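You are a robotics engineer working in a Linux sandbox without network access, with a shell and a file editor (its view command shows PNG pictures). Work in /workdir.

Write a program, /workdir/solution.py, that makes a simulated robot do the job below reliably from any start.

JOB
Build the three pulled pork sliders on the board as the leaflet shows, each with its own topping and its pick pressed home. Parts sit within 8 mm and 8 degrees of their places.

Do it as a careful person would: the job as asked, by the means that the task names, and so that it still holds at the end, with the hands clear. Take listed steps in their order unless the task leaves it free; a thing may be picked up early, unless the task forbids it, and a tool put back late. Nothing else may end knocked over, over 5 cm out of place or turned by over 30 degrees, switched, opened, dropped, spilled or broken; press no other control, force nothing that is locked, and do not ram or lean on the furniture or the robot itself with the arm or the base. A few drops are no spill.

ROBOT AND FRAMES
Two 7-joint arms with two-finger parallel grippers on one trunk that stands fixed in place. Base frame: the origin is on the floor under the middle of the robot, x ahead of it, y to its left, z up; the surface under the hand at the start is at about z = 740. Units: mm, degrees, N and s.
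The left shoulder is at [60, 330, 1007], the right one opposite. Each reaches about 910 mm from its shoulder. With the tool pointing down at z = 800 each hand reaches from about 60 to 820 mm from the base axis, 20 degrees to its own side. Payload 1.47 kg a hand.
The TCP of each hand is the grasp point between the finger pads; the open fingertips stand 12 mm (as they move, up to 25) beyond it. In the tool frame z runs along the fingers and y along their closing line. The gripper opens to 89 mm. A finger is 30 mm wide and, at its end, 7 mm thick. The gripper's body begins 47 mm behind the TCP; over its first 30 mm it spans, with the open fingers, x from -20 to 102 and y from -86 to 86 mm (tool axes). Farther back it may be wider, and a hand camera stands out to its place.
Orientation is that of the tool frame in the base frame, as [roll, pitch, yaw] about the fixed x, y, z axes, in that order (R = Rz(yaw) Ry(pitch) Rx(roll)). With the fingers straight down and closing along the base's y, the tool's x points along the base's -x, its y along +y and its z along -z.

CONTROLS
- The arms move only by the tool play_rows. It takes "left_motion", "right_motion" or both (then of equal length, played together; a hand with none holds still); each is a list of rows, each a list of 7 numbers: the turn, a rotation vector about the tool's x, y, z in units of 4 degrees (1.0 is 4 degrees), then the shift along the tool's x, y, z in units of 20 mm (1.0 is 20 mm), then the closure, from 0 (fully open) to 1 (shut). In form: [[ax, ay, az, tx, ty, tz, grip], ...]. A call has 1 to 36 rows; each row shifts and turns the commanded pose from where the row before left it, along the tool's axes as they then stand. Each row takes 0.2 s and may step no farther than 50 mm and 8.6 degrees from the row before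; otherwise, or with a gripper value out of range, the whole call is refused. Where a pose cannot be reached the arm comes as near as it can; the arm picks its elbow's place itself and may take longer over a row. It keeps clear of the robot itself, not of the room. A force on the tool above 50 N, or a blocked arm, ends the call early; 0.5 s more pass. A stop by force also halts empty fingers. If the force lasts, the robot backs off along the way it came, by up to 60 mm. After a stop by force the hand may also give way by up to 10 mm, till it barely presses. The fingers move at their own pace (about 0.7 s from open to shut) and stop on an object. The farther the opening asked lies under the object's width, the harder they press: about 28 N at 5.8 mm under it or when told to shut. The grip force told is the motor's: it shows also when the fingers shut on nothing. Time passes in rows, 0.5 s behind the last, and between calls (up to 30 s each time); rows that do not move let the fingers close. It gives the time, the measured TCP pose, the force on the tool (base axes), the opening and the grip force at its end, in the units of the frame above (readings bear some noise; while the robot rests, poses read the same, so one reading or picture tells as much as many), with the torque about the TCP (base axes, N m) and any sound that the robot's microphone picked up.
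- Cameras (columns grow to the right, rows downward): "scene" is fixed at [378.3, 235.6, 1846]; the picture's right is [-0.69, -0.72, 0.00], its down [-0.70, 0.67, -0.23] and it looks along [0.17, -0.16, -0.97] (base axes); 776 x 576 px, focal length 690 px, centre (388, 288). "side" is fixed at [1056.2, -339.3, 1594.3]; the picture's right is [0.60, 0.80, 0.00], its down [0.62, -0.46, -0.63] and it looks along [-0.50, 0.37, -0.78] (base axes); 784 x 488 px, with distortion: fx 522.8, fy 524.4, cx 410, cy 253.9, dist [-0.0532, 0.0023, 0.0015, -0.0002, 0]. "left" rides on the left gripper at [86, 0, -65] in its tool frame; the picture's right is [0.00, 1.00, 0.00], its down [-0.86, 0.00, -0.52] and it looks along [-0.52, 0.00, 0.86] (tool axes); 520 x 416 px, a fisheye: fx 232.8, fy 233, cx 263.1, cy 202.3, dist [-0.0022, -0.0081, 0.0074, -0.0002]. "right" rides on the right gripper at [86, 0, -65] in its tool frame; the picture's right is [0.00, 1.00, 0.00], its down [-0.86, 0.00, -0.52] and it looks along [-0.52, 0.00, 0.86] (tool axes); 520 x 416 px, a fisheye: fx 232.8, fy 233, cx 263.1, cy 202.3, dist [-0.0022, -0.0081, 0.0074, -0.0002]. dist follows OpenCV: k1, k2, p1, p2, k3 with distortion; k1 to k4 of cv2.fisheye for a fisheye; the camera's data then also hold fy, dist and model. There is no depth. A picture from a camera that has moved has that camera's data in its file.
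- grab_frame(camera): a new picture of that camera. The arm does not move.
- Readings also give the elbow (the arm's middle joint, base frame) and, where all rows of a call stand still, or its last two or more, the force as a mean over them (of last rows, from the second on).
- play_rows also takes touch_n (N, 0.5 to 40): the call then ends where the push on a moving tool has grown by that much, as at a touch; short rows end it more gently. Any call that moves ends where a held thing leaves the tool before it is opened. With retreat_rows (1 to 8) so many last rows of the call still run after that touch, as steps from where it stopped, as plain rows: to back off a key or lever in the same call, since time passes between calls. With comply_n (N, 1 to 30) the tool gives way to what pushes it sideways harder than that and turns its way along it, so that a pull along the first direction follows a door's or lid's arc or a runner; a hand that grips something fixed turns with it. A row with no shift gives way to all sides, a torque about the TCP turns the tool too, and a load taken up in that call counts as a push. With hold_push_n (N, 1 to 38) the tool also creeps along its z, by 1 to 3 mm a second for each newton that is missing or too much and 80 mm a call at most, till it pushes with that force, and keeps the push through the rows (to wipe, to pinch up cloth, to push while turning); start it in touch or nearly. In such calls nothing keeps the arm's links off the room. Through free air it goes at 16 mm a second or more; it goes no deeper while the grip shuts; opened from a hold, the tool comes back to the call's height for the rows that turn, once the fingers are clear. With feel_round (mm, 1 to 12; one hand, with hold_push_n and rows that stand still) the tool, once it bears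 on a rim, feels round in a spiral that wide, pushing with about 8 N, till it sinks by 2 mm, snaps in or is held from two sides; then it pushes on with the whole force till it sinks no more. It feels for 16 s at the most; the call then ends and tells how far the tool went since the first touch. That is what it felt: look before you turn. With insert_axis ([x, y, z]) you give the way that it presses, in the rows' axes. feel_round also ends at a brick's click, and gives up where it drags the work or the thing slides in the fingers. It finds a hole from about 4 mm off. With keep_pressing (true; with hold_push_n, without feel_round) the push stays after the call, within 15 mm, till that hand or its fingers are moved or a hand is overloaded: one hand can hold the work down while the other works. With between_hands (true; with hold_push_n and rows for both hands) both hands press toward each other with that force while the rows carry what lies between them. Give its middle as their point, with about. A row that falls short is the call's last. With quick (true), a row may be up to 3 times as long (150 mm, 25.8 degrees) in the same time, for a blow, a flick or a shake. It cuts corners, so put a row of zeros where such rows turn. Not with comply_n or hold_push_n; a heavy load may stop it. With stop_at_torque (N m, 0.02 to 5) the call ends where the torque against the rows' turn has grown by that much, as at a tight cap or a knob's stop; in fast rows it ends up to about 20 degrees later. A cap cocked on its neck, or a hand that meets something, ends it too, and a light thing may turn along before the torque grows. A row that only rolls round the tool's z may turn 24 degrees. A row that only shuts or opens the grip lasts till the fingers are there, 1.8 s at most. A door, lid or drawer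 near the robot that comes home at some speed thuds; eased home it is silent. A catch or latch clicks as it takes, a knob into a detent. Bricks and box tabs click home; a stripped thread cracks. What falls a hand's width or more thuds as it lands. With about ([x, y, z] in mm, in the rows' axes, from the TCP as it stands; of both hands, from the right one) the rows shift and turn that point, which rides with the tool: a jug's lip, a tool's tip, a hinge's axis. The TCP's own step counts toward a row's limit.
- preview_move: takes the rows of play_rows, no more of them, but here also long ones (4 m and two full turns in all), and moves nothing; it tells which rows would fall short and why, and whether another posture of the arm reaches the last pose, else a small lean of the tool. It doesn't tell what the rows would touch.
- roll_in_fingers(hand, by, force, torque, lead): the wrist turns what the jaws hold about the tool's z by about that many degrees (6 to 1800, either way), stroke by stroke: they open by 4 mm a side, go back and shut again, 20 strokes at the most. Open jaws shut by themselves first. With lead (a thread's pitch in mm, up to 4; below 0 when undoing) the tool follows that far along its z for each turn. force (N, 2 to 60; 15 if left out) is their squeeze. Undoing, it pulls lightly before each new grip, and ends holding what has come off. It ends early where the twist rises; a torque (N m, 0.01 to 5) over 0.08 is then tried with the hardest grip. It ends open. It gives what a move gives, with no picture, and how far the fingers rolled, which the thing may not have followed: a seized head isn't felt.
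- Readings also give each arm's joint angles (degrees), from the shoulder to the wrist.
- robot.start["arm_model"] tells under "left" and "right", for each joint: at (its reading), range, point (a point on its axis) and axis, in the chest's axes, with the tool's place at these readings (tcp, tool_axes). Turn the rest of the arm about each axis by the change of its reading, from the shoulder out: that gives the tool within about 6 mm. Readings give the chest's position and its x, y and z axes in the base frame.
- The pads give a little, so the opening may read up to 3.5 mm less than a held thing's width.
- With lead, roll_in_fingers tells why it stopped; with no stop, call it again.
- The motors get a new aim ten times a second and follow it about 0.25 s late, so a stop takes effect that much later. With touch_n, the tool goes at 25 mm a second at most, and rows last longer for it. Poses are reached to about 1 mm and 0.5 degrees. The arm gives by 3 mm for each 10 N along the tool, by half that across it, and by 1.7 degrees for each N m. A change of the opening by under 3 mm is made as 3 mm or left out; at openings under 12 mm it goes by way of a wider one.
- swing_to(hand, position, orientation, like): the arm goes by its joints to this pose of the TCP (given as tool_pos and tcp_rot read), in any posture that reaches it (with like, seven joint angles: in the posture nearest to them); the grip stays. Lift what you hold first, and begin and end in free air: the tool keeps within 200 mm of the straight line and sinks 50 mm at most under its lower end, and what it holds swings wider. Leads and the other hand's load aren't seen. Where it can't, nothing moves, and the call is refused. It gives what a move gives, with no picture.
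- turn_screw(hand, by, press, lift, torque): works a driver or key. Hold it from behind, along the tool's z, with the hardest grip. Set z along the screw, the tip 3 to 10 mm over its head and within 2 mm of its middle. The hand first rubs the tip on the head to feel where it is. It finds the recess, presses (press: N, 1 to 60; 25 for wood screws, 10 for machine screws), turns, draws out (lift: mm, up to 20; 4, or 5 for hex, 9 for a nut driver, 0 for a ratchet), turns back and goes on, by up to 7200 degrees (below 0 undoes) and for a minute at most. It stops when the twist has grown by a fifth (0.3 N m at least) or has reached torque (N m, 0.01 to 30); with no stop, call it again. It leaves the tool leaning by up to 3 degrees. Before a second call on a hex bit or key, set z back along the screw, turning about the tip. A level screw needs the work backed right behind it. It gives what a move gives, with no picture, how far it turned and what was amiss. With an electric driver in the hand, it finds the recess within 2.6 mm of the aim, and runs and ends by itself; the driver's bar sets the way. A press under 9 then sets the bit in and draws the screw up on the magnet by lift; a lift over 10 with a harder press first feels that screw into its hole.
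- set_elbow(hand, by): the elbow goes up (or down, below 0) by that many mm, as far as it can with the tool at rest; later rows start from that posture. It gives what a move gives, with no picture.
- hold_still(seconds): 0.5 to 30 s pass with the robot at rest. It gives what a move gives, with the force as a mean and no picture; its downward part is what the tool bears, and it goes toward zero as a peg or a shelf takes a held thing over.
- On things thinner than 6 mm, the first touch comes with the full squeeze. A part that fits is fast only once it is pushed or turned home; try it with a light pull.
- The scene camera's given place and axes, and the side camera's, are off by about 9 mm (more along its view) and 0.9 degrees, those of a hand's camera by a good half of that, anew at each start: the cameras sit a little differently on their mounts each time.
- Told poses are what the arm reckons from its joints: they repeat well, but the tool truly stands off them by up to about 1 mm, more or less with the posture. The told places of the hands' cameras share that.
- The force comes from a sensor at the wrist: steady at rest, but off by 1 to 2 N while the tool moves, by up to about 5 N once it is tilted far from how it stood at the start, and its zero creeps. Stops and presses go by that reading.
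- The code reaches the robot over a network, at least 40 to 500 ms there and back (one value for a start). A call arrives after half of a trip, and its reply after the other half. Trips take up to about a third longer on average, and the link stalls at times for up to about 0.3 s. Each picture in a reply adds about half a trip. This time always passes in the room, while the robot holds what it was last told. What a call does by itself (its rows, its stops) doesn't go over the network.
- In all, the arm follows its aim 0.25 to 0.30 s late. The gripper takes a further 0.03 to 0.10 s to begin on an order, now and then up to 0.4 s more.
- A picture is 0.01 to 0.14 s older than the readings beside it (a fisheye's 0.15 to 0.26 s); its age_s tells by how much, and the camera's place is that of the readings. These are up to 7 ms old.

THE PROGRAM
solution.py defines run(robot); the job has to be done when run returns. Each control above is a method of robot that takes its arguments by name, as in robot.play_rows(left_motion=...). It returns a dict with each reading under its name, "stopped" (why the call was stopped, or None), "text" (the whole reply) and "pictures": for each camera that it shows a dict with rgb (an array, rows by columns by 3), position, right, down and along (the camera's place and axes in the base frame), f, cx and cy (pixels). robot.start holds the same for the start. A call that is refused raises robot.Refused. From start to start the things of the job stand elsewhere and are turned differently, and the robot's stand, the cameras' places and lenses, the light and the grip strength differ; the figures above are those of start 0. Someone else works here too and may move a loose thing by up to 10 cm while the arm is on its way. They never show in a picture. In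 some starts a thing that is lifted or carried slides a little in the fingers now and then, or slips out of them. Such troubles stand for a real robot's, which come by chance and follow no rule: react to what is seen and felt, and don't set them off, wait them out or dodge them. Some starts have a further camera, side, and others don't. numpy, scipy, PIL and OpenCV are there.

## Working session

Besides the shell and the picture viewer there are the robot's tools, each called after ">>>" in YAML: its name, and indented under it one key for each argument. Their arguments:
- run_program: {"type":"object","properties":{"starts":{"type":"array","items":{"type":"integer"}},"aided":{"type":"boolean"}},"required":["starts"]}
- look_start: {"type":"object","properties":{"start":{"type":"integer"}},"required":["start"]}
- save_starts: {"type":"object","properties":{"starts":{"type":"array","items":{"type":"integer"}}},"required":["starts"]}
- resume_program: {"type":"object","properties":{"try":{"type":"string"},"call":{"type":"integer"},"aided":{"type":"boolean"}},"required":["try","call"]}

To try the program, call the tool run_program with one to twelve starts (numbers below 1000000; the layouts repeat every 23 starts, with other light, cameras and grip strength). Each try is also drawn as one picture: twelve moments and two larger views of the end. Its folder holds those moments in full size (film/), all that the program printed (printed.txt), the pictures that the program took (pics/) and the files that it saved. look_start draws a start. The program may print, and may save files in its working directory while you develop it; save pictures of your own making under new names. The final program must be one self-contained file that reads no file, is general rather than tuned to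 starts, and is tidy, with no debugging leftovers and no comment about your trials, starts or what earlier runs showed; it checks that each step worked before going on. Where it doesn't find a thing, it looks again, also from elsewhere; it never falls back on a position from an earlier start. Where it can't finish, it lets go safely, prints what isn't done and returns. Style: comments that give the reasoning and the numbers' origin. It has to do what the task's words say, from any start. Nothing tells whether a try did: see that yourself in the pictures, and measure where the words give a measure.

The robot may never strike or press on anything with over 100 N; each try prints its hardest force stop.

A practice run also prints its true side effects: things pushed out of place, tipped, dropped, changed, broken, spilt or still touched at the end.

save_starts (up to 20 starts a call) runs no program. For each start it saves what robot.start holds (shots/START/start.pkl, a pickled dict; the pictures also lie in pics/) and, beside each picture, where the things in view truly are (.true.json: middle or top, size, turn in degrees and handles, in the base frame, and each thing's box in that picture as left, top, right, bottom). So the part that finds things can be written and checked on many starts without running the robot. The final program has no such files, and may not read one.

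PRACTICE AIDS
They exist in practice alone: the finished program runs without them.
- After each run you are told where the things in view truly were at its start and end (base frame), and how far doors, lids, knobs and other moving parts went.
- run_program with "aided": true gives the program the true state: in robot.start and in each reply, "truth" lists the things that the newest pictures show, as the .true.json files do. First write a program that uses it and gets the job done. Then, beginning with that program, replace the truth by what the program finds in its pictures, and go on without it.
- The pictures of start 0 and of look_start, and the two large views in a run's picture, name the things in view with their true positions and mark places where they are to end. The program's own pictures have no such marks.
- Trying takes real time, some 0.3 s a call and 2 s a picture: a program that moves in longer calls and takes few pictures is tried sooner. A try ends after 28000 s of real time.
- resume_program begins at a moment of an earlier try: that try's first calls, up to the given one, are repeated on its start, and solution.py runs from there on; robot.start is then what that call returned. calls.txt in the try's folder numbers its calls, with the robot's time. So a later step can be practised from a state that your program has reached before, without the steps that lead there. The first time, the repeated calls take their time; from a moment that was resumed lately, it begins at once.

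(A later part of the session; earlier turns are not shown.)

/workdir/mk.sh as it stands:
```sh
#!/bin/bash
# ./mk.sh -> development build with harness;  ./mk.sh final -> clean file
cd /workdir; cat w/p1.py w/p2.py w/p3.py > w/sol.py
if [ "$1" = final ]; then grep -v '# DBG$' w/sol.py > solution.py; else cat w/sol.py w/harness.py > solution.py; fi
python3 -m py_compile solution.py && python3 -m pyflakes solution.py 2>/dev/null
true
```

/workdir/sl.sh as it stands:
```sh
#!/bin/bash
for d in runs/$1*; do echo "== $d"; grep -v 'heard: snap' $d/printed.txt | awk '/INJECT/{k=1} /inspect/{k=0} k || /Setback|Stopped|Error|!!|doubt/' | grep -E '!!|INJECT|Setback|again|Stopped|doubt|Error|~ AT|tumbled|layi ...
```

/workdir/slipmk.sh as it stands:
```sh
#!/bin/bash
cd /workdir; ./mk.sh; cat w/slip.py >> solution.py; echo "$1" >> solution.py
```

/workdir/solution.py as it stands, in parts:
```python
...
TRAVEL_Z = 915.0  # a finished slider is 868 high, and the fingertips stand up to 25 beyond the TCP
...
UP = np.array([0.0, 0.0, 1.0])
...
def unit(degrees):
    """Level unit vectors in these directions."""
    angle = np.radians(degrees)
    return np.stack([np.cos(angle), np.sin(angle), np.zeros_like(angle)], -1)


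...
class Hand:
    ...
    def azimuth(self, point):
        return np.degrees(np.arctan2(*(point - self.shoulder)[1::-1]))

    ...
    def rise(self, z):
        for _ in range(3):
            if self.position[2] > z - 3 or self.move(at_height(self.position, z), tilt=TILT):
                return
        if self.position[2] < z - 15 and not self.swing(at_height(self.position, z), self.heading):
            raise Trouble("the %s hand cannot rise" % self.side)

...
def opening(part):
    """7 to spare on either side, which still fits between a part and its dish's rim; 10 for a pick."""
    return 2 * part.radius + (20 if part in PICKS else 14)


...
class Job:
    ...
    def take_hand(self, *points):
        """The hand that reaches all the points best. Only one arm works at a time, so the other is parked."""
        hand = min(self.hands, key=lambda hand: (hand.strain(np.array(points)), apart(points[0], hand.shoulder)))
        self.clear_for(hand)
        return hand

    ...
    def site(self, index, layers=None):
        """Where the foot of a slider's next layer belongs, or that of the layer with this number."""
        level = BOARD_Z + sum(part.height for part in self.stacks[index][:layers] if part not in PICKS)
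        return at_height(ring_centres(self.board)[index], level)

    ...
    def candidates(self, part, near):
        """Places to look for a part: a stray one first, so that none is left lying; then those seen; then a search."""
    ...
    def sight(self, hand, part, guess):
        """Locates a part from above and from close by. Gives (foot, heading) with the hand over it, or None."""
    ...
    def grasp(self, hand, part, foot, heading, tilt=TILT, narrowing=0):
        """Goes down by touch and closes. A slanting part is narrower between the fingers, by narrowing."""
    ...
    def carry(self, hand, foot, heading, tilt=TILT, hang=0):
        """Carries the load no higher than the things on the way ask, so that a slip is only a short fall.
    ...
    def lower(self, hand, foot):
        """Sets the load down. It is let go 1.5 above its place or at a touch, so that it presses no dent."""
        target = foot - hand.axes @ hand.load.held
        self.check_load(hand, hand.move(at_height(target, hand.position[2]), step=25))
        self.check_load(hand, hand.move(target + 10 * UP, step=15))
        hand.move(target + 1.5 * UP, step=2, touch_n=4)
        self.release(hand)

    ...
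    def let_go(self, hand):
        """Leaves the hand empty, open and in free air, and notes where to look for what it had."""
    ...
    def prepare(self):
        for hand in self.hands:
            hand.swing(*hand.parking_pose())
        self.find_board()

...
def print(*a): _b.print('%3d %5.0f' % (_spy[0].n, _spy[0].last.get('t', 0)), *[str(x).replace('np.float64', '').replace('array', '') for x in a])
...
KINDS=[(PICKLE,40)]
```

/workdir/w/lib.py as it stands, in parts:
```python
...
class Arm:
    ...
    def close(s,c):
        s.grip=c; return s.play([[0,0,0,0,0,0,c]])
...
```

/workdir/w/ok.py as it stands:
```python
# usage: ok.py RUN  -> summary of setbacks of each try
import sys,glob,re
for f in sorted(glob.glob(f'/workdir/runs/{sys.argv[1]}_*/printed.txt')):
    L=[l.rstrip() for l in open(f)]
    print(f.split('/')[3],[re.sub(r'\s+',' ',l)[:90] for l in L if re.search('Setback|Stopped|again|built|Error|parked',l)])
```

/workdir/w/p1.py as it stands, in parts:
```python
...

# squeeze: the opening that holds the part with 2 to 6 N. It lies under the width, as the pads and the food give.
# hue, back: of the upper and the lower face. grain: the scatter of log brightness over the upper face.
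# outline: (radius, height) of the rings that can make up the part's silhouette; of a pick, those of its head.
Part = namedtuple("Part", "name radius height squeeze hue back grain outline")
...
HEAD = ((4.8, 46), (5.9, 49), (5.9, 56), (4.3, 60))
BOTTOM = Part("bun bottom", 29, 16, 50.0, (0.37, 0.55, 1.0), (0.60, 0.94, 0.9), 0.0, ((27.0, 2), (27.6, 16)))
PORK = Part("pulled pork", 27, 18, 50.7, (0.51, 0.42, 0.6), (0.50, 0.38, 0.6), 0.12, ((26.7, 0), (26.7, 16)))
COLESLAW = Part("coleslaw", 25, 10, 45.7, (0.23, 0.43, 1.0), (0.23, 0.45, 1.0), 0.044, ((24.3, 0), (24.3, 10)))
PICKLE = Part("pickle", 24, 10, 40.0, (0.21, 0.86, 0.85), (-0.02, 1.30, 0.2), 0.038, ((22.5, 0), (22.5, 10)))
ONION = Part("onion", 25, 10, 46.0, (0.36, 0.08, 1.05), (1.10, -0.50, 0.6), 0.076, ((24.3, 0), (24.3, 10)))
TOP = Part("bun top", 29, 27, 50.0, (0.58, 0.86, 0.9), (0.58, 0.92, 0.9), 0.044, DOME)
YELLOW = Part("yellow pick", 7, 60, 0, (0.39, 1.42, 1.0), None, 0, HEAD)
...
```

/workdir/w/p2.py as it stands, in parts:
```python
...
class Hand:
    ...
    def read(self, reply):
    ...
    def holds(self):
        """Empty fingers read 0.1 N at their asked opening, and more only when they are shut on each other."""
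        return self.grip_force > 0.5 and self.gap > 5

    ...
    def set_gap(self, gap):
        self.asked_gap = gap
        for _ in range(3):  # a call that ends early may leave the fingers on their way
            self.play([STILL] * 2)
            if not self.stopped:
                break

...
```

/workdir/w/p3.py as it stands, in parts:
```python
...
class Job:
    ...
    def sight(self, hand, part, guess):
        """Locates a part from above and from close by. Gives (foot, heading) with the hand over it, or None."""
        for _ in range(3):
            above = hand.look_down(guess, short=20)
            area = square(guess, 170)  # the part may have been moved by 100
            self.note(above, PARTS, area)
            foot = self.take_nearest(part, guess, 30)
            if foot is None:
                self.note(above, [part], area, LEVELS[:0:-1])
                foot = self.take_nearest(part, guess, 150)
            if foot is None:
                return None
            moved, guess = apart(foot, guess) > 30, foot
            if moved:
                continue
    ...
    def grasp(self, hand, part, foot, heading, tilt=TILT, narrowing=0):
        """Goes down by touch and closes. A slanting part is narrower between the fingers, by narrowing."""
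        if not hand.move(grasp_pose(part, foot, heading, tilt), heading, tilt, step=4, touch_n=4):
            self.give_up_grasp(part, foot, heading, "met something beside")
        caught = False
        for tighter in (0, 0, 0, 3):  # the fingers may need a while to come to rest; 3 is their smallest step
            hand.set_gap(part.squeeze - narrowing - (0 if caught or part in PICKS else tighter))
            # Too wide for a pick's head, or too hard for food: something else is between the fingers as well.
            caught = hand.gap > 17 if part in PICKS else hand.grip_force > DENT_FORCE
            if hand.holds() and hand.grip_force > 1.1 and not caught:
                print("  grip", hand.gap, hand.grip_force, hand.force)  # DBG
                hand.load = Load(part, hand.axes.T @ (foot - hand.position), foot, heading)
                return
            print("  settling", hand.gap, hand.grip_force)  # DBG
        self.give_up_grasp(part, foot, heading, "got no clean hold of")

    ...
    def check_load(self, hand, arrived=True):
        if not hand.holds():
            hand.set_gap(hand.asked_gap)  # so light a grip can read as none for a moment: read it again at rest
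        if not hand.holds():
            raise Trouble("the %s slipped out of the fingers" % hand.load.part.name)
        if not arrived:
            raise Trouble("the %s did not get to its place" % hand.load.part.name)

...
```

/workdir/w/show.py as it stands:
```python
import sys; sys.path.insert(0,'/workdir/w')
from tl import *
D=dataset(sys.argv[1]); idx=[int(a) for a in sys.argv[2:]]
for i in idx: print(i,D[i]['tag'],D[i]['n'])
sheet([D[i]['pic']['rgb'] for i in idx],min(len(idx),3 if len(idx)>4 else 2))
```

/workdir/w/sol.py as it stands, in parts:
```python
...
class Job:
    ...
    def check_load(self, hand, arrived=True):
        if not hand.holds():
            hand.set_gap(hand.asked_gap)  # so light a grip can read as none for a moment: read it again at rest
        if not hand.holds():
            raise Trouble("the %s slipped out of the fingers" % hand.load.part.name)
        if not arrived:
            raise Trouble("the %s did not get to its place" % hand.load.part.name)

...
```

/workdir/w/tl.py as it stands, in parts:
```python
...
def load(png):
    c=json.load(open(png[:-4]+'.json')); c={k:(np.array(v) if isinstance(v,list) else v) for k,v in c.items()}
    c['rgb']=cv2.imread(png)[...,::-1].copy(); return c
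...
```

>>> run_program:
  starts: [225,251]
  aided: true

```text
start 225: the program ran to its end; ended at 387 s after 237 calls; force stops 0; side effects: none; picture: runs/056_start225/film.png
truly, at the start (base frame, mm): slider board middle [555.0, 63.0, 749.0], turned -148.0 degrees; bun bottom middle [623.0, 463.0, 752.0], turned -75.0 degrees; pulled pork portion middle [741.0, -175.0, 753.0], turned -89.0 degrees; coleslaw portion middle [586.0, -252.0, 749.0], turned -95.0 degrees; bun top middle [714.0, 487.0, 757.0], turned -75.0 degrees; bun bottom middle [645.0, 381.0, 752.0], turned -75.0 degrees; pulled pork portion middle [743.0, -259.0, 753.0], turned -89.0 degrees; pickle slice middle [579.0, -330.0, 749.0], turned -95.0 degrees; bun top middle [736.0, 405.0, 757.0], turned -75.0 degrees; bun bottom middle [667.0, 299.0, 752.0], turned -75.0 degrees; pulled pork portion middle [745.0, -344.0, 753.0], turned -89.0 degrees; onion slice middle [592.0, -174.0, 749.0], turned -95.0 degrees; bun top middle [758.0, 323.0, 757.0], turned -75.0 degrees; yellow pick middle [756.0, 18.0, 777.0], turned -84.0 degrees; green pick middle [761.0, -27.0, 777.0], turned -84.0 degrees; purple pick middle [751.0, 63.0, 777.0], turned -84.0 degrees
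truly, at the end (base frame, mm): slider board middle [555.0, 63.0, 749.0], turned -148.0 degrees; bun bottom middle [623.0, 463.0, 752.0], turned -75.0 degrees; pulled pork portion middle [741.0, -175.0, 753.0], turned -89.0 degrees; coleslaw portion middle [586.0, -252.0, 749.0], turned -95.0 degrees; bun top middle [714.0, 487.0, 757.0], turned -75.0 degrees; bun bottom middle [645.0, 381.0, 752.0], turned -75.0 degrees; pulled pork portion middle [743.0, -259.0, 753.0], turned -89.0 degrees; pickle slice middle [602.0, -330.0, 749.0], turned -96.0 degrees; bun top middle [736.0, 405.0, 757.0], turned -75.0 degrees; bun bottom middle [667.0, 299.0, 752.0], turned -75.0 degrees; pulled pork portion middle [745.0, -344.0, 753.0], turned -89.0 degrees; onion slice middle [593.0, -174.0, 749.0], turned -95.0 degrees; bun top middle [758.0, 323.0, 757.0], turned -75.0 degrees; yellow pick middle [756.0, 18.0, 777.0], turned -84.0 degrees; green pick middle [761.0, -27.0, 777.0], turned -84.0 degrees; purple pick middle [751.0, 63.0, 777.0], turned -84.0 degrees
                                                                                                                                                                                                                                                                                                                                                                                                                                                                                                                                                                                                                                                                                                                                                                                                                                                                                                                                                                                                                                                                                                                                                                                                                                                                                                                                                                          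                                                                                                                                                                                                                                                                                                                                                                                                                                                                                                                                                                                                                                                                                                                                                                                                                                                                                                                                                                                                                                                                                                                                                                                                                        .

start 251: the program ran to its end; ended at 351 s after 226 calls; force stops 0; side effects: ws topping1 broken; picture: runs/056_start251/film.png
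truly, at the start (base frame, mm): slider board middle [499.0, 119.0, 749.0], turned -23.0 degrees; bun bottom middle [565.0, 509.0, 752.0], turned -114.0 degrees; pulled pork portion middle [715.0, -70.0, 753.0], turned -85.0 degrees; coleslaw portion middle [537.0, -194.0, 749.0], turned -69.0 degrees; bun top middle [651.0, 470.0, 757.0], turned -114.0 degrees; bun bottom middle [530.0, 431.0, 752.0], turned -114.0 degrees; pulled pork portion middle [723.0, -154.0, 753.0], turned -85.0 degrees; pickle slice middle [565.0, -267.0, 749.0], turned -69.0 degrees; bun top middle [616.0, 393.0, 757.0], turned -114.0 degrees; bun bottom middle [496.0, 354.0, 752.0], turned -114.0 degrees; pulled pork portion middle [731.0, -239.0, 753.0], turned -85.0 degrees; onion slice middle [509.0, -121.0, 749.0], turned -69.0 degrees; bun top middle [581.0, 315.0, 757.0], turned -114.0 degrees; yellow pick middle [771.0, 79.0, 777.0], turned -79.0 degrees; green pick middle [779.0, 35.0, 777.0], turned -79.0 degrees; purple pick middle [762.0, 123.0, 777.0], turned -79.0 degrees
truly, at the end (base frame, mm): slider board middle [499.0, 119.0, 749.0], turned -23.0 degrees; bun bottom middle [565.0, 509.0, 752.0], turned -114.0 degrees; pulled pork portion middle [715.0, -70.0, 753.0], turned -85.0 degrees; coleslaw portion middle [537.0, -194.0, 749.0], turned -69.0 degrees; bun top middle [651.0, 470.0, 757.0], turned -114.0 degrees; bun bottom middle [530.0, 431.0, 752.0], turned -114.0 degrees; pulled pork portion middle [723.0, -154.0, 753.0], turned -85.0 degrees; pickle slice middle [580.0, -266.0, 749.0], turned -80.0 degrees; bun top middle [616.0, 393.0, 757.0], turned -114.0 degrees; bun bottom middle [496.0, 354.0, 752.0], turned -114.0 degrees; pulled pork portion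 middle [731.0, -239.0, 753.0], turned -85.0 degrees; onion slice middle [510.0, -121.0, 749.0], turned -69.0 degrees; bun top middle [581.0, 315.0, 757.0], turned -114.0 degrees; yellow pick middle [771.0, 79.0, 777.0], turned -79.0 degrees; green pick middle [779.0, 35.0, 777.0], turned -79.0 degrees; purple pick middle [762.0, 123.0, 777.0], turned -79.0 degrees
                                                                                                                                                                                                                                                                                                                                                                                                                                                                                                                                                                                                                                                                                                                                                                                                                                                                                                                                                                                                                                                                                                                                                                                                                                                                                                                                                                                                                                                                                                                                                                                                                                                                                                                                                                                                                                                                                                                                                                                                                                                                                                                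                                                                                                                                                                                                                                                                                                                                                                                                                                                                                  .
```

```bash
cd /workdir && for d in runs/056_*; do echo $d; grep -h -E "CYC|Error" $d/printed.txt | cut -c15-200; done
```

```text
runs/056_start225
pickle 40 alarms 19 [[39.4, 39.8, 40.6, 41.0, 41.0], [1.5, 1.5, 2.0, 2.6, 3.1]]
runs/056_start251
pickle 40 alarms 8 [[38.4, 38.4, 39.8, 40.8, 40.8], [0.8, 0.9, 2.2, 4.4, 4.7]]
```

```bash
cd /workdir && python3 - <<'E'
s=open('w/p1.py').read()
s=s.replace('Part("bun bottom", 29, 16, 50.0','Part("bun bottom", 29, 16, 51.5').replace('Part("pickle", 24, 10, 40.0','Part("pickle", 24, 10, 42.5').replace('Part("bun top", 29, 27, 50.0','Part("bun top", 29, 27, 51.5')
s=s.replace("# squeeze: the opening that holds the part with 2 to 6 N. It lies under the width, as the pads and the food give.\n",
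"# squeeze: the opening that holds the part with about 4 N, or with 2 N for the springy buns and pickle, on which the\n# force swings as the fingers close. It lies under the width, as the pads and the food give.\n")
open('w/p1.py','w').write(s)
s=open('w/p2.py').read()
s=s.replace('''"""Empty fingers read 0.1 N at their asked opening, and more only when they are shut on each other."""
        return self.grip_force > 0.5 and''','''"""Empty fingers read up to 0.2 N at their asked opening, and more only when they are shut on each other."""
        return self.grip_force > 0.4 and''')
open('w/p2.py','w').write(s)
s=open('w/p3.py').read()
s=s.replace("if hand.holds() and hand.grip_force > 1.1 and not caught:","if hand.holds() and hand.grip_force > 0.8 and not caught:")
s=s.replace('''        if not hand.holds():
            hand.set_gap(hand.asked_gap)  # so light a grip can read as none for a moment: read it again at rest
        if not hand.holds():
            raise''','''        for _ in range(3):
            if not hand.holds():
                hand.set_gap(hand.asked_gap)  # so light a grip can read as none for a moment: read it again at rest
        if not hand.holds():
            raise''')
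open('w/p3.py','w').write(s)
E
./sl.sh 047 | grep -E "==|Setback|!!|doubt" | cut -c1-110; ./slipmk.sh "SEED=4; KINDS=(BOTTOM,PICKLE,TOP); CHANCE=0.45; SPAN=(0.15,1.0)"
```

```text
== runs/047_start209
51  Setback: the bun bottom did not get to its place.
== runs/047_start216
233  Setback: the fingers met something beside the pulled pork.
== runs/047_start225
259  Setback: the fingers got no clean hold of the pulled pork.
343  Setback: the pickle slipped.
447  Setback: the bun top slipped.
477  Setback: the bun top slipped.
== runs/047_start249
```

>>> run_program:
  starts: [225,251,203,206]
  aided: true

```text
start 225: the program ran to its end; ended at 820 s after 445 calls; force stops 0; side effects: none; picture: runs/057_start225/film.png
truly, at the start (base frame, mm): slider board middle [555.0, 63.0, 749.0], turned -148.0 degrees; bun bottom middle [623.0, 463.0, 752.0], turned -75.0 degrees; pulled pork portion middle [741.0, -175.0, 753.0], turned -89.0 degrees; coleslaw portion middle [586.0, -252.0, 749.0], turned -95.0 degrees; bun top middle [714.0, 487.0, 757.0], turned -75.0 degrees; bun bottom middle [645.0, 381.0, 752.0], turned -75.0 degrees; pulled pork portion middle [743.0, -259.0, 753.0], turned -89.0 degrees; pickle slice middle [579.0, -330.0, 749.0], turned -95.0 degrees; bun top middle [736.0, 405.0, 757.0], turned -75.0 degrees; bun bottom middle [667.0, 299.0, 752.0], turned -75.0 degrees; pulled pork portion middle [745.0, -344.0, 753.0], turned -89.0 degrees; onion slice middle [592.0, -174.0, 749.0], turned -95.0 degrees; bun top middle [758.0, 323.0, 757.0], turned -75.0 degrees; yellow pick middle [756.0, 18.0, 777.0], turned -84.0 degrees; green pick middle [761.0, -27.0, 777.0], turned -84.0 degrees; purple pick middle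 [751.0, 63.0, 777.0], turned -84.0 degrees
truly, at the end (base frame, mm): slider board middle [555.0, 63.0, 749.0], turned -148.0 degrees; bun bottom middle [481.0, 18.0, 766.0], turned -110.0 degrees; pulled pork portion middle [630.0, 110.0, 783.0], turned -63.0 degrees; coleslaw portion middle [632.0, 110.0, 797.0], turned -65.0 degrees; bun top middle [481.0, 15.0, 815.0], turned -125.0 degrees; bun bottom middle [555.0, 62.0, 766.0], turned -94.0 degrees; pulled pork portion middle [554.0, 62.0, 783.0], turned -57.0 degrees; pickle slice middle [556.0, 63.0, 796.0], turned -87.0 degrees; bun top middle [556.0, 63.0, 815.0], turned -71.0 degrees; bun bottom middle [630.0, 110.0, 766.0], turned -79.0 degrees; pulled pork portion middle [479.0, 17.0, 783.0], turned -48.0 degrees; onion slice middle [480.0, 17.0, 797.0], turned -72.0 degrees; bun top middle [632.0, 109.0, 815.0], turned -80.0 degrees; yellow pick middle [632.0, 109.0, 838.0], turned -81.0 degrees; green pick middle [556.0, 63.0, 837.0], turned -68.0 degrees; purple pick middle [481.0, 15.0, 838.0], turned -100.0 degrees
                                                                                                                                                                                                                                                                                                                                                                                                                                                                                                                                                                                                                                                                                                                                                                                                                                                                                                                                                                                                                                                                                                                                                                                                                                                                                                                                         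                                                                                                                                                                                                                                                                                                                                                                                                                                                                                                                                                                                                                                                                                                                                                                                                                                                                                                                                                                                                                                                                                                                                                                                                                                                         .

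start 251: the program ran to its end; ended at 1182 s after 683 calls; force stops 0; side effects: none; picture: runs/057_start251/film.png
truly, at the start (base frame, mm): slider board middle [499.0, 119.0, 749.0], turned -23.0 degrees; bun bottom middle [565.0, 509.0, 752.0], turned -114.0 degrees; pulled pork portion middle [715.0, -70.0, 753.0], turned -85.0 degrees; coleslaw portion middle [537.0, -194.0, 749.0], turned -69.0 degrees; bun top middle [651.0, 470.0, 757.0], turned -114.0 degrees; bun bottom middle [530.0, 431.0, 752.0], turned -114.0 degrees; pulled pork portion middle [723.0, -154.0, 753.0], turned -85.0 degrees; pickle slice middle [565.0, -267.0, 749.0], turned -69.0 degrees; bun top middle [616.0, 393.0, 757.0], turned -114.0 degrees; bun bottom middle [496.0, 354.0, 752.0], turned -114.0 degrees; pulled pork portion middle [731.0, -239.0, 753.0], turned -85.0 degrees; onion slice middle [509.0, -121.0, 749.0], turned -69.0 degrees; bun top middle [581.0, 315.0, 757.0], turned -114.0 degrees; yellow pick middle [771.0, 79.0, 777.0], turned -79.0 degrees; green pick middle [779.0, 35.0, 777.0], turned -79.0 degrees; purple pick middle [762.0, 123.0, 777.0], turned -79.0 degrees
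truly, at the end (base frame, mm): slider board middle [499.0, 119.0, 749.0], turned -23.0 degrees; bun bottom middle [414.0, 156.0, 766.0], turned 141.0 degrees; pulled pork portion middle [579.0, 84.0, 783.0], turned -67.0 degrees; coleslaw portion middle [417.0, 154.0, 797.0], turned 13.0 degrees; bun top middle [419.0, 153.0, 815.0], turned -159.0 degrees; bun bottom middle [500.0, 118.0, 766.0], turned -152.0 degrees; pulled pork portion middle [498.0, 119.0, 783.0], turned -55.0 degrees; pickle slice middle [501.0, 120.0, 796.0], turned 51.0 degrees; bun top middle [583.0, 85.0, 815.0], turned -146.0 degrees; bun bottom middle [581.0, 83.0, 766.0], turned 160.0 degrees; pulled pork portion middle [411.0, 154.0, 783.0], turned -38.0 degrees; onion slice middle [580.0, 83.0, 797.0], turned -10.0 degrees; bun top middle [501.0, 119.0, 814.0], turned -62.0 degrees; yellow pick middle [419.0, 153.0, 838.0], turned -86.0 degrees; green pick middle [501.0, 119.0, 837.0], turned -83.0 degrees; purple pick middle [583.0, 85.0, 838.0], turned -88.0 degrees
                                                                                                                                                                                                                                                                                                                                                                                                                                                                                                                                                                                                                                                                                                                                                                                                                                                                                                                                                                                                                                                                                                                                                                                                                                                                                                                                                                                  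                                                                                                                                                                                                                                                                                                                                                                                                                                                                                                                                                                                                                                                                                                                                                                                                                                                                                                                                                                                                                                                                                                                                                                                                                .

start 203: the program ran to its end; ended at 913 s after 570 calls; force stops 0; side effects: none; picture: runs/057_start203/film.png
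truly, at the start (base frame, mm): slider board middle [585.0, 60.0, 749.0], turned 125.0 degrees; bun bottom middle [650.0, 473.0, 752.0], turned -82.0 degrees; pulled pork portion middle [735.0, -184.0, 753.0], turned -92.0 degrees; coleslaw portion middle [576.0, -262.0, 749.0], turned -97.0 degrees; bun top middle [743.0, 487.0, 757.0], turned -82.0 degrees; bun bottom middle [662.0, 389.0, 752.0], turned -82.0 degrees; pulled pork portion middle [733.0, -269.0, 753.0], turned -92.0 degrees; pickle slice middle [566.0, -339.0, 749.0], turned -97.0 degrees; bun top middle [755.0, 403.0, 757.0], turned -82.0 degrees; bun bottom middle [675.0, 305.0, 752.0], turned -82.0 degrees; pulled pork portion middle [730.0, -354.0, 753.0], turned -92.0 degrees; onion slice middle [586.0, -185.0, 749.0], turned -97.0 degrees; bun top middle [768.0, 319.0, 757.0], turned -82.0 degrees; yellow pick middle [771.0, 19.0, 777.0], turned -93.0 degrees; green pick middle [769.0, -26.0, 777.0], turned -93.0 degrees; purple pick middle [774.0, 64.0, 777.0], turned -93.0 degrees
truly, at the end (base frame, mm): slider board middle [585.0, 60.0, 749.0], turned 125.0 degrees; bun bottom middle [533.0, 131.0, 766.0], turned -78.0 degrees; pulled pork portion middle [636.0, -15.0, 783.0], turned -75.0 degrees; coleslaw portion middle [533.0, 134.0, 797.0], turned -60.0 degrees; bun top middle [534.0, 130.0, 815.0], turned 154.0 degrees; bun bottom middle [584.0, 60.0, 766.0], turned 159.0 degrees; pulled pork portion middle [584.0, 60.0, 783.0], turned -61.0 degrees; pickle slice middle [584.0, 61.0, 796.0], turned -60.0 degrees; bun top middle [586.0, 61.0, 814.0], turned -138.0 degrees; bun bottom middle [637.0, -14.0, 766.0], turned -95.0 degrees; pulled pork portion middle [533.0, 132.0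, 783.0], turned -46.0 degrees; onion slice middle [636.0, -12.0, 797.0], turned -84.0 degrees; bun top middle [637.0, -14.0, 815.0], turned -110.0 degrees; yellow pick middle [534.0, 130.0, 838.0], turned -92.0 degrees; green pick middle [586.0, 61.0, 836.0], turned -80.0 degrees; purple pick middle [637.0, -14.0, 838.0], turned -104.0 degrees
                                                                                                                                                                                                                                                                                                                                                                                                                                                                                                                                                                                                                                                                                                                                                                                                                                                                                                                                                                                                                                                                                                                                                                                                                                                                                                                                                                                                                                                                                                                                                                                                                                                                                                                                                                                                                                                                                                                                                                                                                                                                                                                                     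                                                                                                                                                                                                                                                                                                                                                                                                                                                             .

start 206: the program ran to its end; ended at 847 s after 557 calls; force stops 0; side effects: none; picture: runs/057_start206/film.png
truly, at the start (base frame, mm): slider board middle [472.0, -18.0, 749.0], turned 179.0 degrees; bun bottom middle [561.0, 379.0, 752.0], turned -105.0 degrees; pulled pork portion middle [749.0, -273.0, 753.0], turned -93.0 degrees; coleslaw portion middle [586.0, -259.0, 749.0], turned -97.0 degrees; bun top middle [651.0, 354.0, 757.0], turned -105.0 degrees; bun bottom middle [538.0, 297.0, 752.0], turned -105.0 degrees; pulled pork portion middle [744.0, -358.0, 753.0], turned -93.0 degrees; pickle slice middle [576.0, -337.0, 749.0], turned -97.0 degrees; bun top middle [629.0, 272.0, 757.0], turned -105.0 degrees; bun bottom middle [515.0, 215.0, 752.0], turned -105.0 degrees; pulled pork portion middle [740.0, -443.0, 753.0], turned -93.0 degrees; onion slice middle [596.0, -182.0, 749.0], turned -97.0 degrees; bun top middle [606.0, 190.0, 757.0], turned -105.0 degrees; yellow pick middle [688.0, 39.0, 777.0], turned -103.0 degrees; green pick middle [678.0, -5.0, 777.0], turned -103.0 degrees; purple pick middle [698.0, 83.0, 777.0], turned -103.0 degrees
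truly, at the end (base frame, mm): slider board middle [472.0, -18.0, 749.0], turned 179.0 degrees; bun bottom middle [383.0, -17.0, 766.0], turned -161.0 degrees; pulled pork portion middle [561.0, -17.0, 783.0], turned -43.0 degrees; coleslaw portion middle [562.0, -19.0, 797.0], turned -73.0 degrees; bun top middle [385.0, -20.0, 815.0], turned -153.0 degrees; bun bottom middle [472.0, -18.0, 766.0], turned -139.0 degrees; pulled pork portion middle [473.0, -18.0, 783.0], turned -60.0 degrees; pickle slice middle [472.0, -19.0, 796.0], turned -59.0 degrees; bun top middle [473.0, -16.0, 814.0], turned -132.0 degrees; bun bottom middle [562.0, -18.0, 766.0], turned -139.0 degrees; pulled pork portion middle [383.0, -18.0, 783.0], turned -39.0 degrees; onion slice middle [383.0, -16.0, 797.0], turned -69.0 degrees; bun top middle [562.0, -21.0, 815.0], turned -95.0 degrees; yellow pick middle [562.0, -21.0, 838.0], turned -114.0 degrees; green pick middle [473.0, -16.0, 837.0], turned -95.0 degrees; purple pick middle [385.0, -20.0, 838.0], turned -128.0 degrees
                                                                                                                                                                                                                                                                                                                                                                                                                                                                                                                                                                                                                                                                                                                                                                                                                                                                                                                                                                                                                                                                                                                                                                                                                                                                                                                                                                       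                                                                                                                                                                                                                                                                                                                                                                                                                                                                                                                                                                                                                                                                                                                                                                                                                                                                                                                                                                                                                                                                                                                                                                                                                           .
```

```bash
cd /workdir && python3 w/ok.py 057 | sed 's/Setback: //g; s/ out of the fingers//g' | cut -c1-900; grep -E "AT .*\[4[01][0-9]\.0, 1[45]|inspect 0|Setback|INJECT|short|reach|doubt" runs/057_start251/printed.txt | cut -c1-150 | tail -42
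```

```text
057_start203 [' 63 106 the bun bottom slipped.', '135 224 the bun bottom slipped.', '319 513 the bun top slipped.', '392 635 the bun top slipped.', '569 908 The three sliders are built.']
057_start206 [' 47 77 the bun bottom slipped.', '120 195 the bun bottom slipped.', '165 258 the bun bottom slipped.', '212 331 the pulled pork slipped.', '339 517 the bun top slipped.', '386 588 the bun top slipped.', '556 844 The three sliders are built.']
057_start225 [' 82 156 the bun bottom slipped.', '248 457 the bun top slipped.', '322 602 the bun top slipped.', '444 815 The three sliders are built.']
057_start251 [' 47 87 the bun bottom slipped.', '135 236 the bun bottom slipped.', '190 338 the bun bottom slipped.', '315 569 the pickle slipped.', '347 624 the pickle slipped.', '401 714 the pickle slipped.', '424 745 the fingers met something beside the pickle.', '495 860 the bun top slipped.', '556 961 the bun top slipped.', '682 1178 The three sliders are built.']
 42    80 INJECT bun bottom 3 13
 44    84   short [ -3.3 159.7  10.7] 160.08429420631177 [ 10.7   8.7  -3.9 153.8  -2.2 -12.5   2.2]
 47    87 Setback: the bun bottom slipped out of the fingers.
130   228 INJECT bun bottom 10 21
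132   233   short [116.1  97.6  -5.9] 151.74284098648795 [-40.2  14.1  58.1 158.2  44.5 -22.5 -39.6]
135   236 Setback: the bun bottom slipped out of the fingers.
190   338 Setback: the bun bottom slipped out of the fingers.
225   399   inspect 0 bun bottom [3.1 1.8] swell -0.9 support 1.00
274   486    ~ AT pulled pork portion [417.0, 153.0, 783.0] tilt 0 pic 74
274   486   inspect 0 pulled pork [-2.  -0.1] swell 2.0 support 0.75
279   502   short [ 2.7  1.2 -2. ] 3.5618277710037702 [-28.9 -14.8   4.  142.8   3.6  21.9  -3. ]
310   560 INJECT pickle 15 19
312   566   short [ 13.1 -19.   -0.3] 23.129457225127886 [-123.8  -17.6  167.9  134.     1.6   -1.2    5.5]
315   569 Setback: the pickle slipped out of the fingers.
322   584   short [ 3.3 -0.2 -0.8] 3.3721509111712846 [ 15.4 -17.7  21.9 156.   21.4  11.5 -15.5]
347   624 Setback: the pickle slipped out of the fingers.
378   682    ~ AT bun bottom [414.0, 156.0, 766.0] tilt 0 pic 100
378   682    ~ AT pulled pork portion [411.0, 154.0, 783.0] tilt 0 pic 100
401   714 Setback: the pickle slipped out of the fingers.
424   745 Setback: the fingers met something beside the pickle.
478   831    ~ AT coleslaw portion [417.0, 154.0, 797.0] tilt 0 pic 130
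478   831   inspect 0 coleslaw [-0.7  0.6] swell 0.2 support 1.00
490   853 INJECT bun top 2 11
492   856   short [ 48.7 132.6 -47.6] 149.07583995567668 [ 15.9  19.2 -12.7 140.4 -33.2 -11.2  29.7]
495   860 Setback: the bun top slipped out of the fingers.
551   950 INJECT bun top 19 21
556   961 Setback: the bun top slipped out of the fingers.
590  1017    ~ AT bun top [418.0, 154.0, 815.0] tilt 0 pic 158
590  1017   inspect 0 bun top [-0.2  0.6] swell -0.8 support 1.00
614  1062   short [-0.8  1.2 -5.6] 5.782732917920422 [-10.2  10.8  34.2 128.4 -18.8  13.9  13.6]
641  1106   short [-3.1  1.3 -6.8] 7.585512507405099 [-15.4  -8.4  43.8 146.8  21.9  10.6 -16.5]
673  1170   short [-0.8  0.8 -7. ] 7.090839160494347 [ -3.8 -28.3  37.4 160.8  46.4  17.7 -33.5]
676  1172    ~ AT yellow pick [419.0, 153.0, 838.0] tilt 0 pic 172
676  1172   inspect 0 yellow pick [1.7 0.2] swell 0.8 support 1.00
678  1174   inspect 0 yellow pick [1.6 0.3] swell 0.8 support 1.00
```

```bash
cd /workdir && awk '$1>=305 && $1<=470' runs/057_start251/printed.txt | cut -c1-170 | sed 's/the held thing left the tool; the commanded/LEFT/' | head -60; awk '$1>=170 && $1<=192' runs/057_start251/printed.txt | cut -c1-170; python3 w/show.py 057_start251 83 87 91 92 98 100
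```

```text
307   554   found pickle [ 565.1 -266.7  745.9] on 744.0 miss 0.0 swell -0.7 support 1.00
309   558    >> stopped in row 2 (right hand): LEFT  (43.6, 1.4, [563.8, -263.6, 773.4])
310   560   grip 43.2 1.2 [ 0.1  0.2 -0.5]
310   560 INJECT pickle 15 19
312   566   short [ 13.1 -19.   -0.3] 23.129457225127886 [-123.8  -17.6  167.9  134.     1.6   -1.2    5.5]
315   569 Setback: the pickle slipped out of the fingers.
322   584   short [ 3.3 -0.2 -0.8] 3.3721509111712846 [ 15.4 -17.7  21.9 156.   21.4  11.5 -15.5]
324   585    ~ AT pickle slice [490.0, 26.0, 745.0] tilt 0 pic 85
332   594   tumbled [490.1  25.8 744.4] lean 3 towards -132 score 0.72
341   612   found pickle [490.   26.5 738.8] on 740.0 miss 0.4 swell -1.2 support 1.00
343   617   grip 43.2 2.0 [-1.1  0.4  0.6]
344   620    >> stopped in row 13 (left hand): LEFT  (42.4, 0.1, [443.6, 142.4, 833.5])
347   624 Setback: the pickle slipped out of the fingers.
352   630    ~ AT pickle slice [457.0, 115.0, 780.0] tilt 57 pic 93
360   639   tumbled [456.1 114.9 779.4] lean 57 towards -170 score 0.75
368   657   grip 42.8 1.5 [ 0.3 -0.4  0.8]
368   657   laying flat right turn -38 skew 0 lean 57
372   671    >> stopped in row 13 (right hand): the force on the tool changed by as much as (42.8, 1.7, [523.3, -395.7, 767.5])
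378   682    ~ AT bun bottom [414.0, 156.0, 766.0] tilt 0 pic 100
378   682    ~ AT pickle slice [507.0, -394.0, 745.0] tilt 0 pic 100
378   682    ~ AT pulled pork portion [411.0, 154.0, 783.0] tilt 0 pic 100
386   691   tumbled [ 507.3 -393.1  746.3] lean 9 towards 59 score 0.79
395   703   found pickle [ 507.  -394.   740.5] on 740.0 miss 0.2 swell -1.2 support 1.00
397   708   grip 41.5 2.4 [-0.1 -0.7  1.4]
398   710    >> stopped in row 9 (right hand): LEFT  (42.0, 0.0, [541.0, -251.9, 846.0])
401   714 Setback: the pickle slipped out of the fingers.
406   720    ~ AT pickle slice [539.0, -293.0, 753.0] tilt 12 pic 108
414   728   tumbled [ 539.1 -293.5  754.1] lean 24 towards 16 score 0.79
423   742   found pickle [ 538.9 -293.3  749.5] on 744.0 miss 0.1 swell 0.2 support 1.00
424   745    >> stopped in row 9 (right hand): the force on the tool changed by as much as  (61.9, 0.2, [536.4, -295.0, 776.2])
424   745 Setback: the fingers met something beside the pickle.
436   760   tumbled [ 539.  -293.3  753.7] lean 22 towards 18 score 0.79
447   778   found pickle [ 538.9 -293.5  750. ] on 744.0 miss 0.0 swell -0.2 support 1.00
449   783   grip 42.8 1.5 [ 1.1 -1.2  1.4]
451   788    ~ held pickle slice [459.0, 76.0, 814.0] tilt 10 pic 124
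451   788   below (([-1.3,  0.2]), (0.8), (0.67))
451   788   held (([2.5, 1.4, 0. ]), (-1.3), (0.75)) 42.8 1.3
458   797    ~ AT pickle slice [500.0, 120.0, 797.0] tilt 0 pic 125
458   797   inspect 1 pickle [1.9 0.6] swell 0.5 support 1.00
467   812   found coleslaw [ 537.4 -193.9  742.4] on 744.0 miss 0.4 swell -0.1 support 1.00
469   817   grip 47.5 4.2 [-0.1 -0.3  0.2]
173   311   tumbled [473.7 629.7 751.4] lean 14 towards 114 score 0.76
182   326   found bun bottom [474.2 629.8 737.1] on 740.0 miss 0.1 swell 0.1 support 1.00
184   331    >> stopped in row 2 (left hand): the held thing left the tool; the commanded p (54.0, 1.5, [473.5, 629.8, 768.1])
185   332    >> stopped in row 2 (left hand): the held thing left the tool; the commanded p (52.0, 6.4, [473.3, 629.9, 767.9])
186   333    >> stopped in row 2 (left hand): the held thing left the tool; the commanded p (54.4, 1.9, [473.2, 629.8, 768.1])
186   333   grip 54.4 1.9 [-0.6 -0.1 -0.3]
187   334    >> stopped in row 3 (left hand): the held thing left the tool; the commanded p (51.1, 0.0, [481.2, 600.6, 793.0])
190   338 Setback: the bun bottom slipped out of the fingers.
83 ['look', 'look_down', 'sight', 'fetch'] 304
87 ['look', 'look_down', 'find_tumbled', 'recover'] 328
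91 ['look', 'look_down', 'sight', 'fetch'] 338
92 ['look', 'hover', 'sight', 'fetch'] 341
98 ['look', 'look_down', 'free_spot', 'lay_flat'] 363
100 ['look', 'look_down', 'find_tumbled', 'recover'] 378
```

View /workdir/w/a.png

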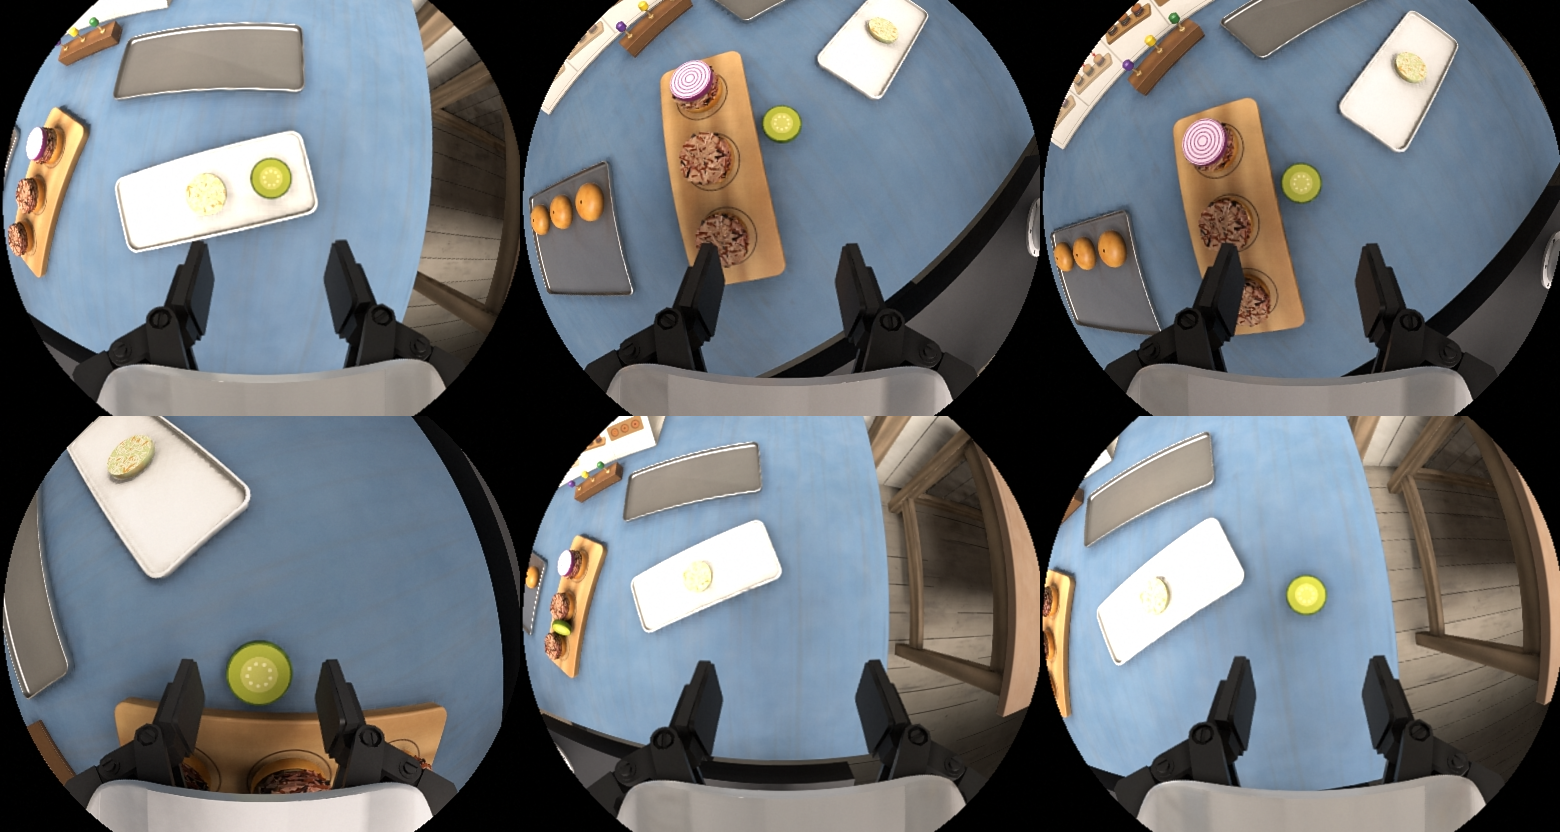

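```bash
cd /workdir && for d in runs/057_* runs/047_*; do echo $d $(grep -E "INJECT|Setback.*slipped" $d/printed.txt | awk '/INJECT/{j=1;next} {if(!j) print $1,$5,$6";"; j=0}'); done; cat > w/x9.py <<'E'

# ---- experiment: many carries of one part
def _build(self):
    self.prepare(); res={}
    for part,gaps in KINDS:
        guess=next(self.candidates(part,self.site(1))); home=None
        for rep in range(REPS*len(gaps)):
            gap=gaps[rep%len(gaps)]; r=res.setdefault((part.name,gap),[0,0])
            hand=self.take_hand(guess)
            try:
                if part in self.strays: guess=next(self.candidates(part,guess)); hand=self.take_hand(guess)
                hand.asked_gap=opening(part)
                foot,heading=self.sight(hand,part,guess); guess=foot
                if home is None: home=foot
                self.grasp(hand,part._replace(squeeze=gap),foot,heading); hand.load=hand.load._replace(part=part)
                r[1]+=1
                far=hand.shoulder+480*unit(-25*hand.outward)+790*UP
                self.carry(hand,far,hand.azimuth(far))
                self.carry(hand,home+20*UP,hand.azimuth(home))
                self.lower(hand,home); guess=home
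            except Trouble as t:
                print('CYC',gap,t); r[0]+='slipped' in str(t); self.let_go(hand)
        hand.rise(TRAVEL_Z)
    print('CYC',res)
Job.build=_build
E
./mk.sh; cat w/x9.py >> solution.py; echo "REPS=10; KINDS=[(PICKLE,(40,42.5)),(BOTTOM,(50,51.5)),(PORK,(50.7,))]" >> solution.py
```

```text
runs/057_start203
runs/057_start206 212 pulled pork;
runs/057_start225
runs/057_start251 190 bun bottom; 347 pickle slipped; 401 pickle slipped;
runs/047_start209
runs/047_start216
runs/047_start225 343 pickle slipped; 447 bun top; 477 bun top;
runs/047_start249
```

>>> run_program:
  starts: [251,203]
  aided: true

```text
start 251: the program crashed; ended at 635 s after 373 calls; force stops 0; side effects: ws topping1 broken; picture: runs/058_start251/film.png
truly, at the start (base frame, mm): slider board middle [499.0, 119.0, 749.0], turned -23.0 degrees; bun bottom middle [565.0, 509.0, 752.0], turned -114.0 degrees; pulled pork portion middle [715.0, -70.0, 753.0], turned -85.0 degrees; coleslaw portion middle [537.0, -194.0, 749.0], turned -69.0 degrees; bun top middle [651.0, 470.0, 757.0], turned -114.0 degrees; bun bottom middle [530.0, 431.0, 752.0], turned -114.0 degrees; pulled pork portion middle [723.0, -154.0, 753.0], turned -85.0 degrees; pickle slice middle [565.0, -267.0, 749.0], turned -69.0 degrees; bun top middle [616.0, 393.0, 757.0], turned -114.0 degrees; bun bottom middle [496.0, 354.0, 752.0], turned -114.0 degrees; pulled pork portion middle [731.0, -239.0, 753.0], turned -85.0 degrees; onion slice middle [509.0, -121.0, 749.0], turned -69.0 degrees; bun top middle [581.0, 315.0, 757.0], turned -114.0 degrees; yellow pick middle [771.0, 79.0, 777.0], turned -79.0 degrees; green pick middle [779.0, 35.0, 777.0],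 turned -79.0 degrees; purple pick middle [762.0, 123.0, 777.0], turned -79.0 degrees
truly, at the end (base frame, mm): slider board middle [499.0, 119.0, 749.0], turned -23.0 degrees; bun bottom middle [565.0, 509.0, 752.0], turned -114.0 degrees; pulled pork portion middle [715.0, -70.0, 753.0], turned -85.0 degrees; coleslaw portion middle [538.0, -194.0, 749.0], turned -70.0 degrees; bun top middle [651.0, 470.0, 757.0], turned -114.0 degrees; bun bottom middle [530.0, 431.0, 752.0], turned -114.0 degrees; pulled pork portion middle [723.0, -154.0, 753.0], turned -85.0 degrees; pickle slice middle [276.0, -131.0, 745.0], turned 35.0 degrees; bun top middle [616.0, 393.0, 757.0], turned -114.0 degrees; bun bottom middle [496.0, 354.0, 752.0], turned -114.0 degrees; pulled pork portion middle [731.0, -239.0, 753.0], turned -85.0 degrees; onion slice middle [509.0, -118.0, 749.0], turned -68.0 degrees; bun top middle [581.0, 315.0, 757.0], turned -114.0 degrees; yellow pick middle [771.0, 79.0, 777.0], turned -79.0 degrees; green pick middle [779.0, 35.0, 777.0], turned -79.0 degrees; purple pick middle [762.0, 123.0, 777.0], turned -79.0 degrees
                                                                                                                                                                                                                                                                                                                                                                                                                                                                                                                                                                                                                                                                                                                                                                                                                                                                                                                                                                                                                                                                                                                                                                                                                                                                                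                                                                                                                                                                                                                                                                                                                                                                                                                                                                                                                                                                                                                                                                                                             .
Traceback (most recent call last):
  File "solution.py", line 1390, in run
    try: _run(_spy[0])
         ~~~~^^^^^^^^^
  File "solution.py", line 1338, in run
    job.build()
    ~~~~~~~~~^^
  File "solution.py", line 1407, in _build
    foot,heading=self.sight(hand,part,guess); guess=foot
    ^^^^^^^^^^^^
TypeError: cannot unpack non-iterable NoneType object

start 203: the program ran to its end; ended at 1532 s after 957 calls; force stops 0; side effects: none; picture: runs/058_start203/film.png
truly, at the start (base frame, mm): slider board middle [585.0, 60.0, 749.0], turned 125.0 degrees; bun bottom middle [650.0, 473.0, 752.0], turned -82.0 degrees; pulled pork portion middle [735.0, -184.0, 753.0], turned -92.0 degrees; coleslaw portion middle [576.0, -262.0, 749.0], turned -97.0 degrees; bun top middle [743.0, 487.0, 757.0], turned -82.0 degrees; bun bottom middle [662.0, 389.0, 752.0], turned -82.0 degrees; pulled pork portion middle [733.0, -269.0, 753.0], turned -92.0 degrees; pickle slice middle [566.0, -339.0, 749.0], turned -97.0 degrees; bun top middle [755.0, 403.0, 757.0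], turned -82.0 degrees; bun bottom middle [675.0, 305.0, 752.0], turned -82.0 degrees; pulled pork portion middle [730.0, -354.0, 753.0], turned -92.0 degrees; onion slice middle [586.0, -185.0, 749.0], turned -97.0 degrees; bun top middle [768.0, 319.0, 757.0], turned -82.0 degrees; yellow pick middle [771.0, 19.0, 777.0], turned -93.0 degrees; green pick middle [769.0, -26.0, 777.0], turned -93.0 degrees; purple pick middle [774.0, 64.0, 777.0], turned -93.0 degrees
truly, at the end (base frame, mm): slider board middle [585.0, 60.0, 749.0], turned 125.0 degrees; bun bottom middle [650.0, 473.0, 752.0], turned -82.0 degrees; pulled pork portion middle [735.0, -183.0, 753.0], turned -89.0 degrees; coleslaw portion middle [576.0, -262.0, 749.0], turned -97.0 degrees; bun top middle [743.0, 487.0, 757.0], turned -82.0 degrees; bun bottom middle [662.0, 389.0, 752.0], turned -82.0 degrees; pulled pork portion middle [733.0, -269.0, 753.0], turned -92.0 degrees; pickle slice middle [567.0, -337.0, 749.0], turned -98.0 degrees; bun top middle [755.0, 403.0, 757.0], turned -82.0 degrees; bun bottom middle [429.0, -18.0, 748.0], turned -144.0 degrees; pulled pork portion middle [730.0, -354.0, 753.0], turned -92.0 degrees; onion slice middle [586.0, -185.0, 749.0], turned -97.0 degrees; bun top middle [768.0, 319.0, 757.0], turned -82.0 degrees; yellow pick middle [771.0, 19.0, 777.0], turned -93.0 degrees; green pick middle [769.0, -26.0, 777.0], turned -93.0 degrees; purple pick middle [774.0, 64.0, 777.0], turned -93.0 degrees
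                                                                                                                                                                                                                                                                                                                                                                                                                                                                                                                                                                                                                                                                                                                                                                                                                                                                                                                                                                                                                                                                                                                                                                                                                                                                                                                                                                                                                                                                                                                                                                                                                                                                                                                                                                                                                                                                                                                                                                                                                                                                                                                                                                                                                                                                                                                                                                                                                                                                                                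                                                                                                  .
```

```bash
cd /workdir && for d in runs/058_*; do echo $d; grep -h -E "CYC|Error" $d/printed.txt | cut -c1-250; done
```

```text
runs/058_start203
459   736 CYC 50 the bun bottom slipped out of the fingers
517   826 CYC 51.5 the bun bottom slipped out of the fingers
567   910 CYC 50 the bun bottom did not get to its place
600   962 CYC 51.5 the bun bottom did not get to its place
633  1014 CYC 50 the bun bottom slipped out of the fingers
689  1108 CYC 51.5 the bun bottom did not get to its place
719  1153 CYC 50 the bun bottom did not get to its place
749  1198 CYC 51.5 the bun bottom did not get to its place
779  1244 CYC 50 the bun bottom did not get to its place
809  1289 CYC 51.5 the bun bottom did not get to its place
956  1528 CYC {('pickle', 40): [0, 10], ('pickle', 42.5): [0, 10], ('bun bottom', 50): [2, 10], ('bun bottom', 51.5): [1, 10], ('pulled pork', 50.7): [0, 10]}
runs/058_start251
113   198 CYC 40 the pickle slipped out of the fingers
301   518 CYC 42.5 the pickle slipped out of the fingers
328   561 CYC 40 the pickle slipped out of the fingers
TypeError: cannot unpack non-iterable NoneType object
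```

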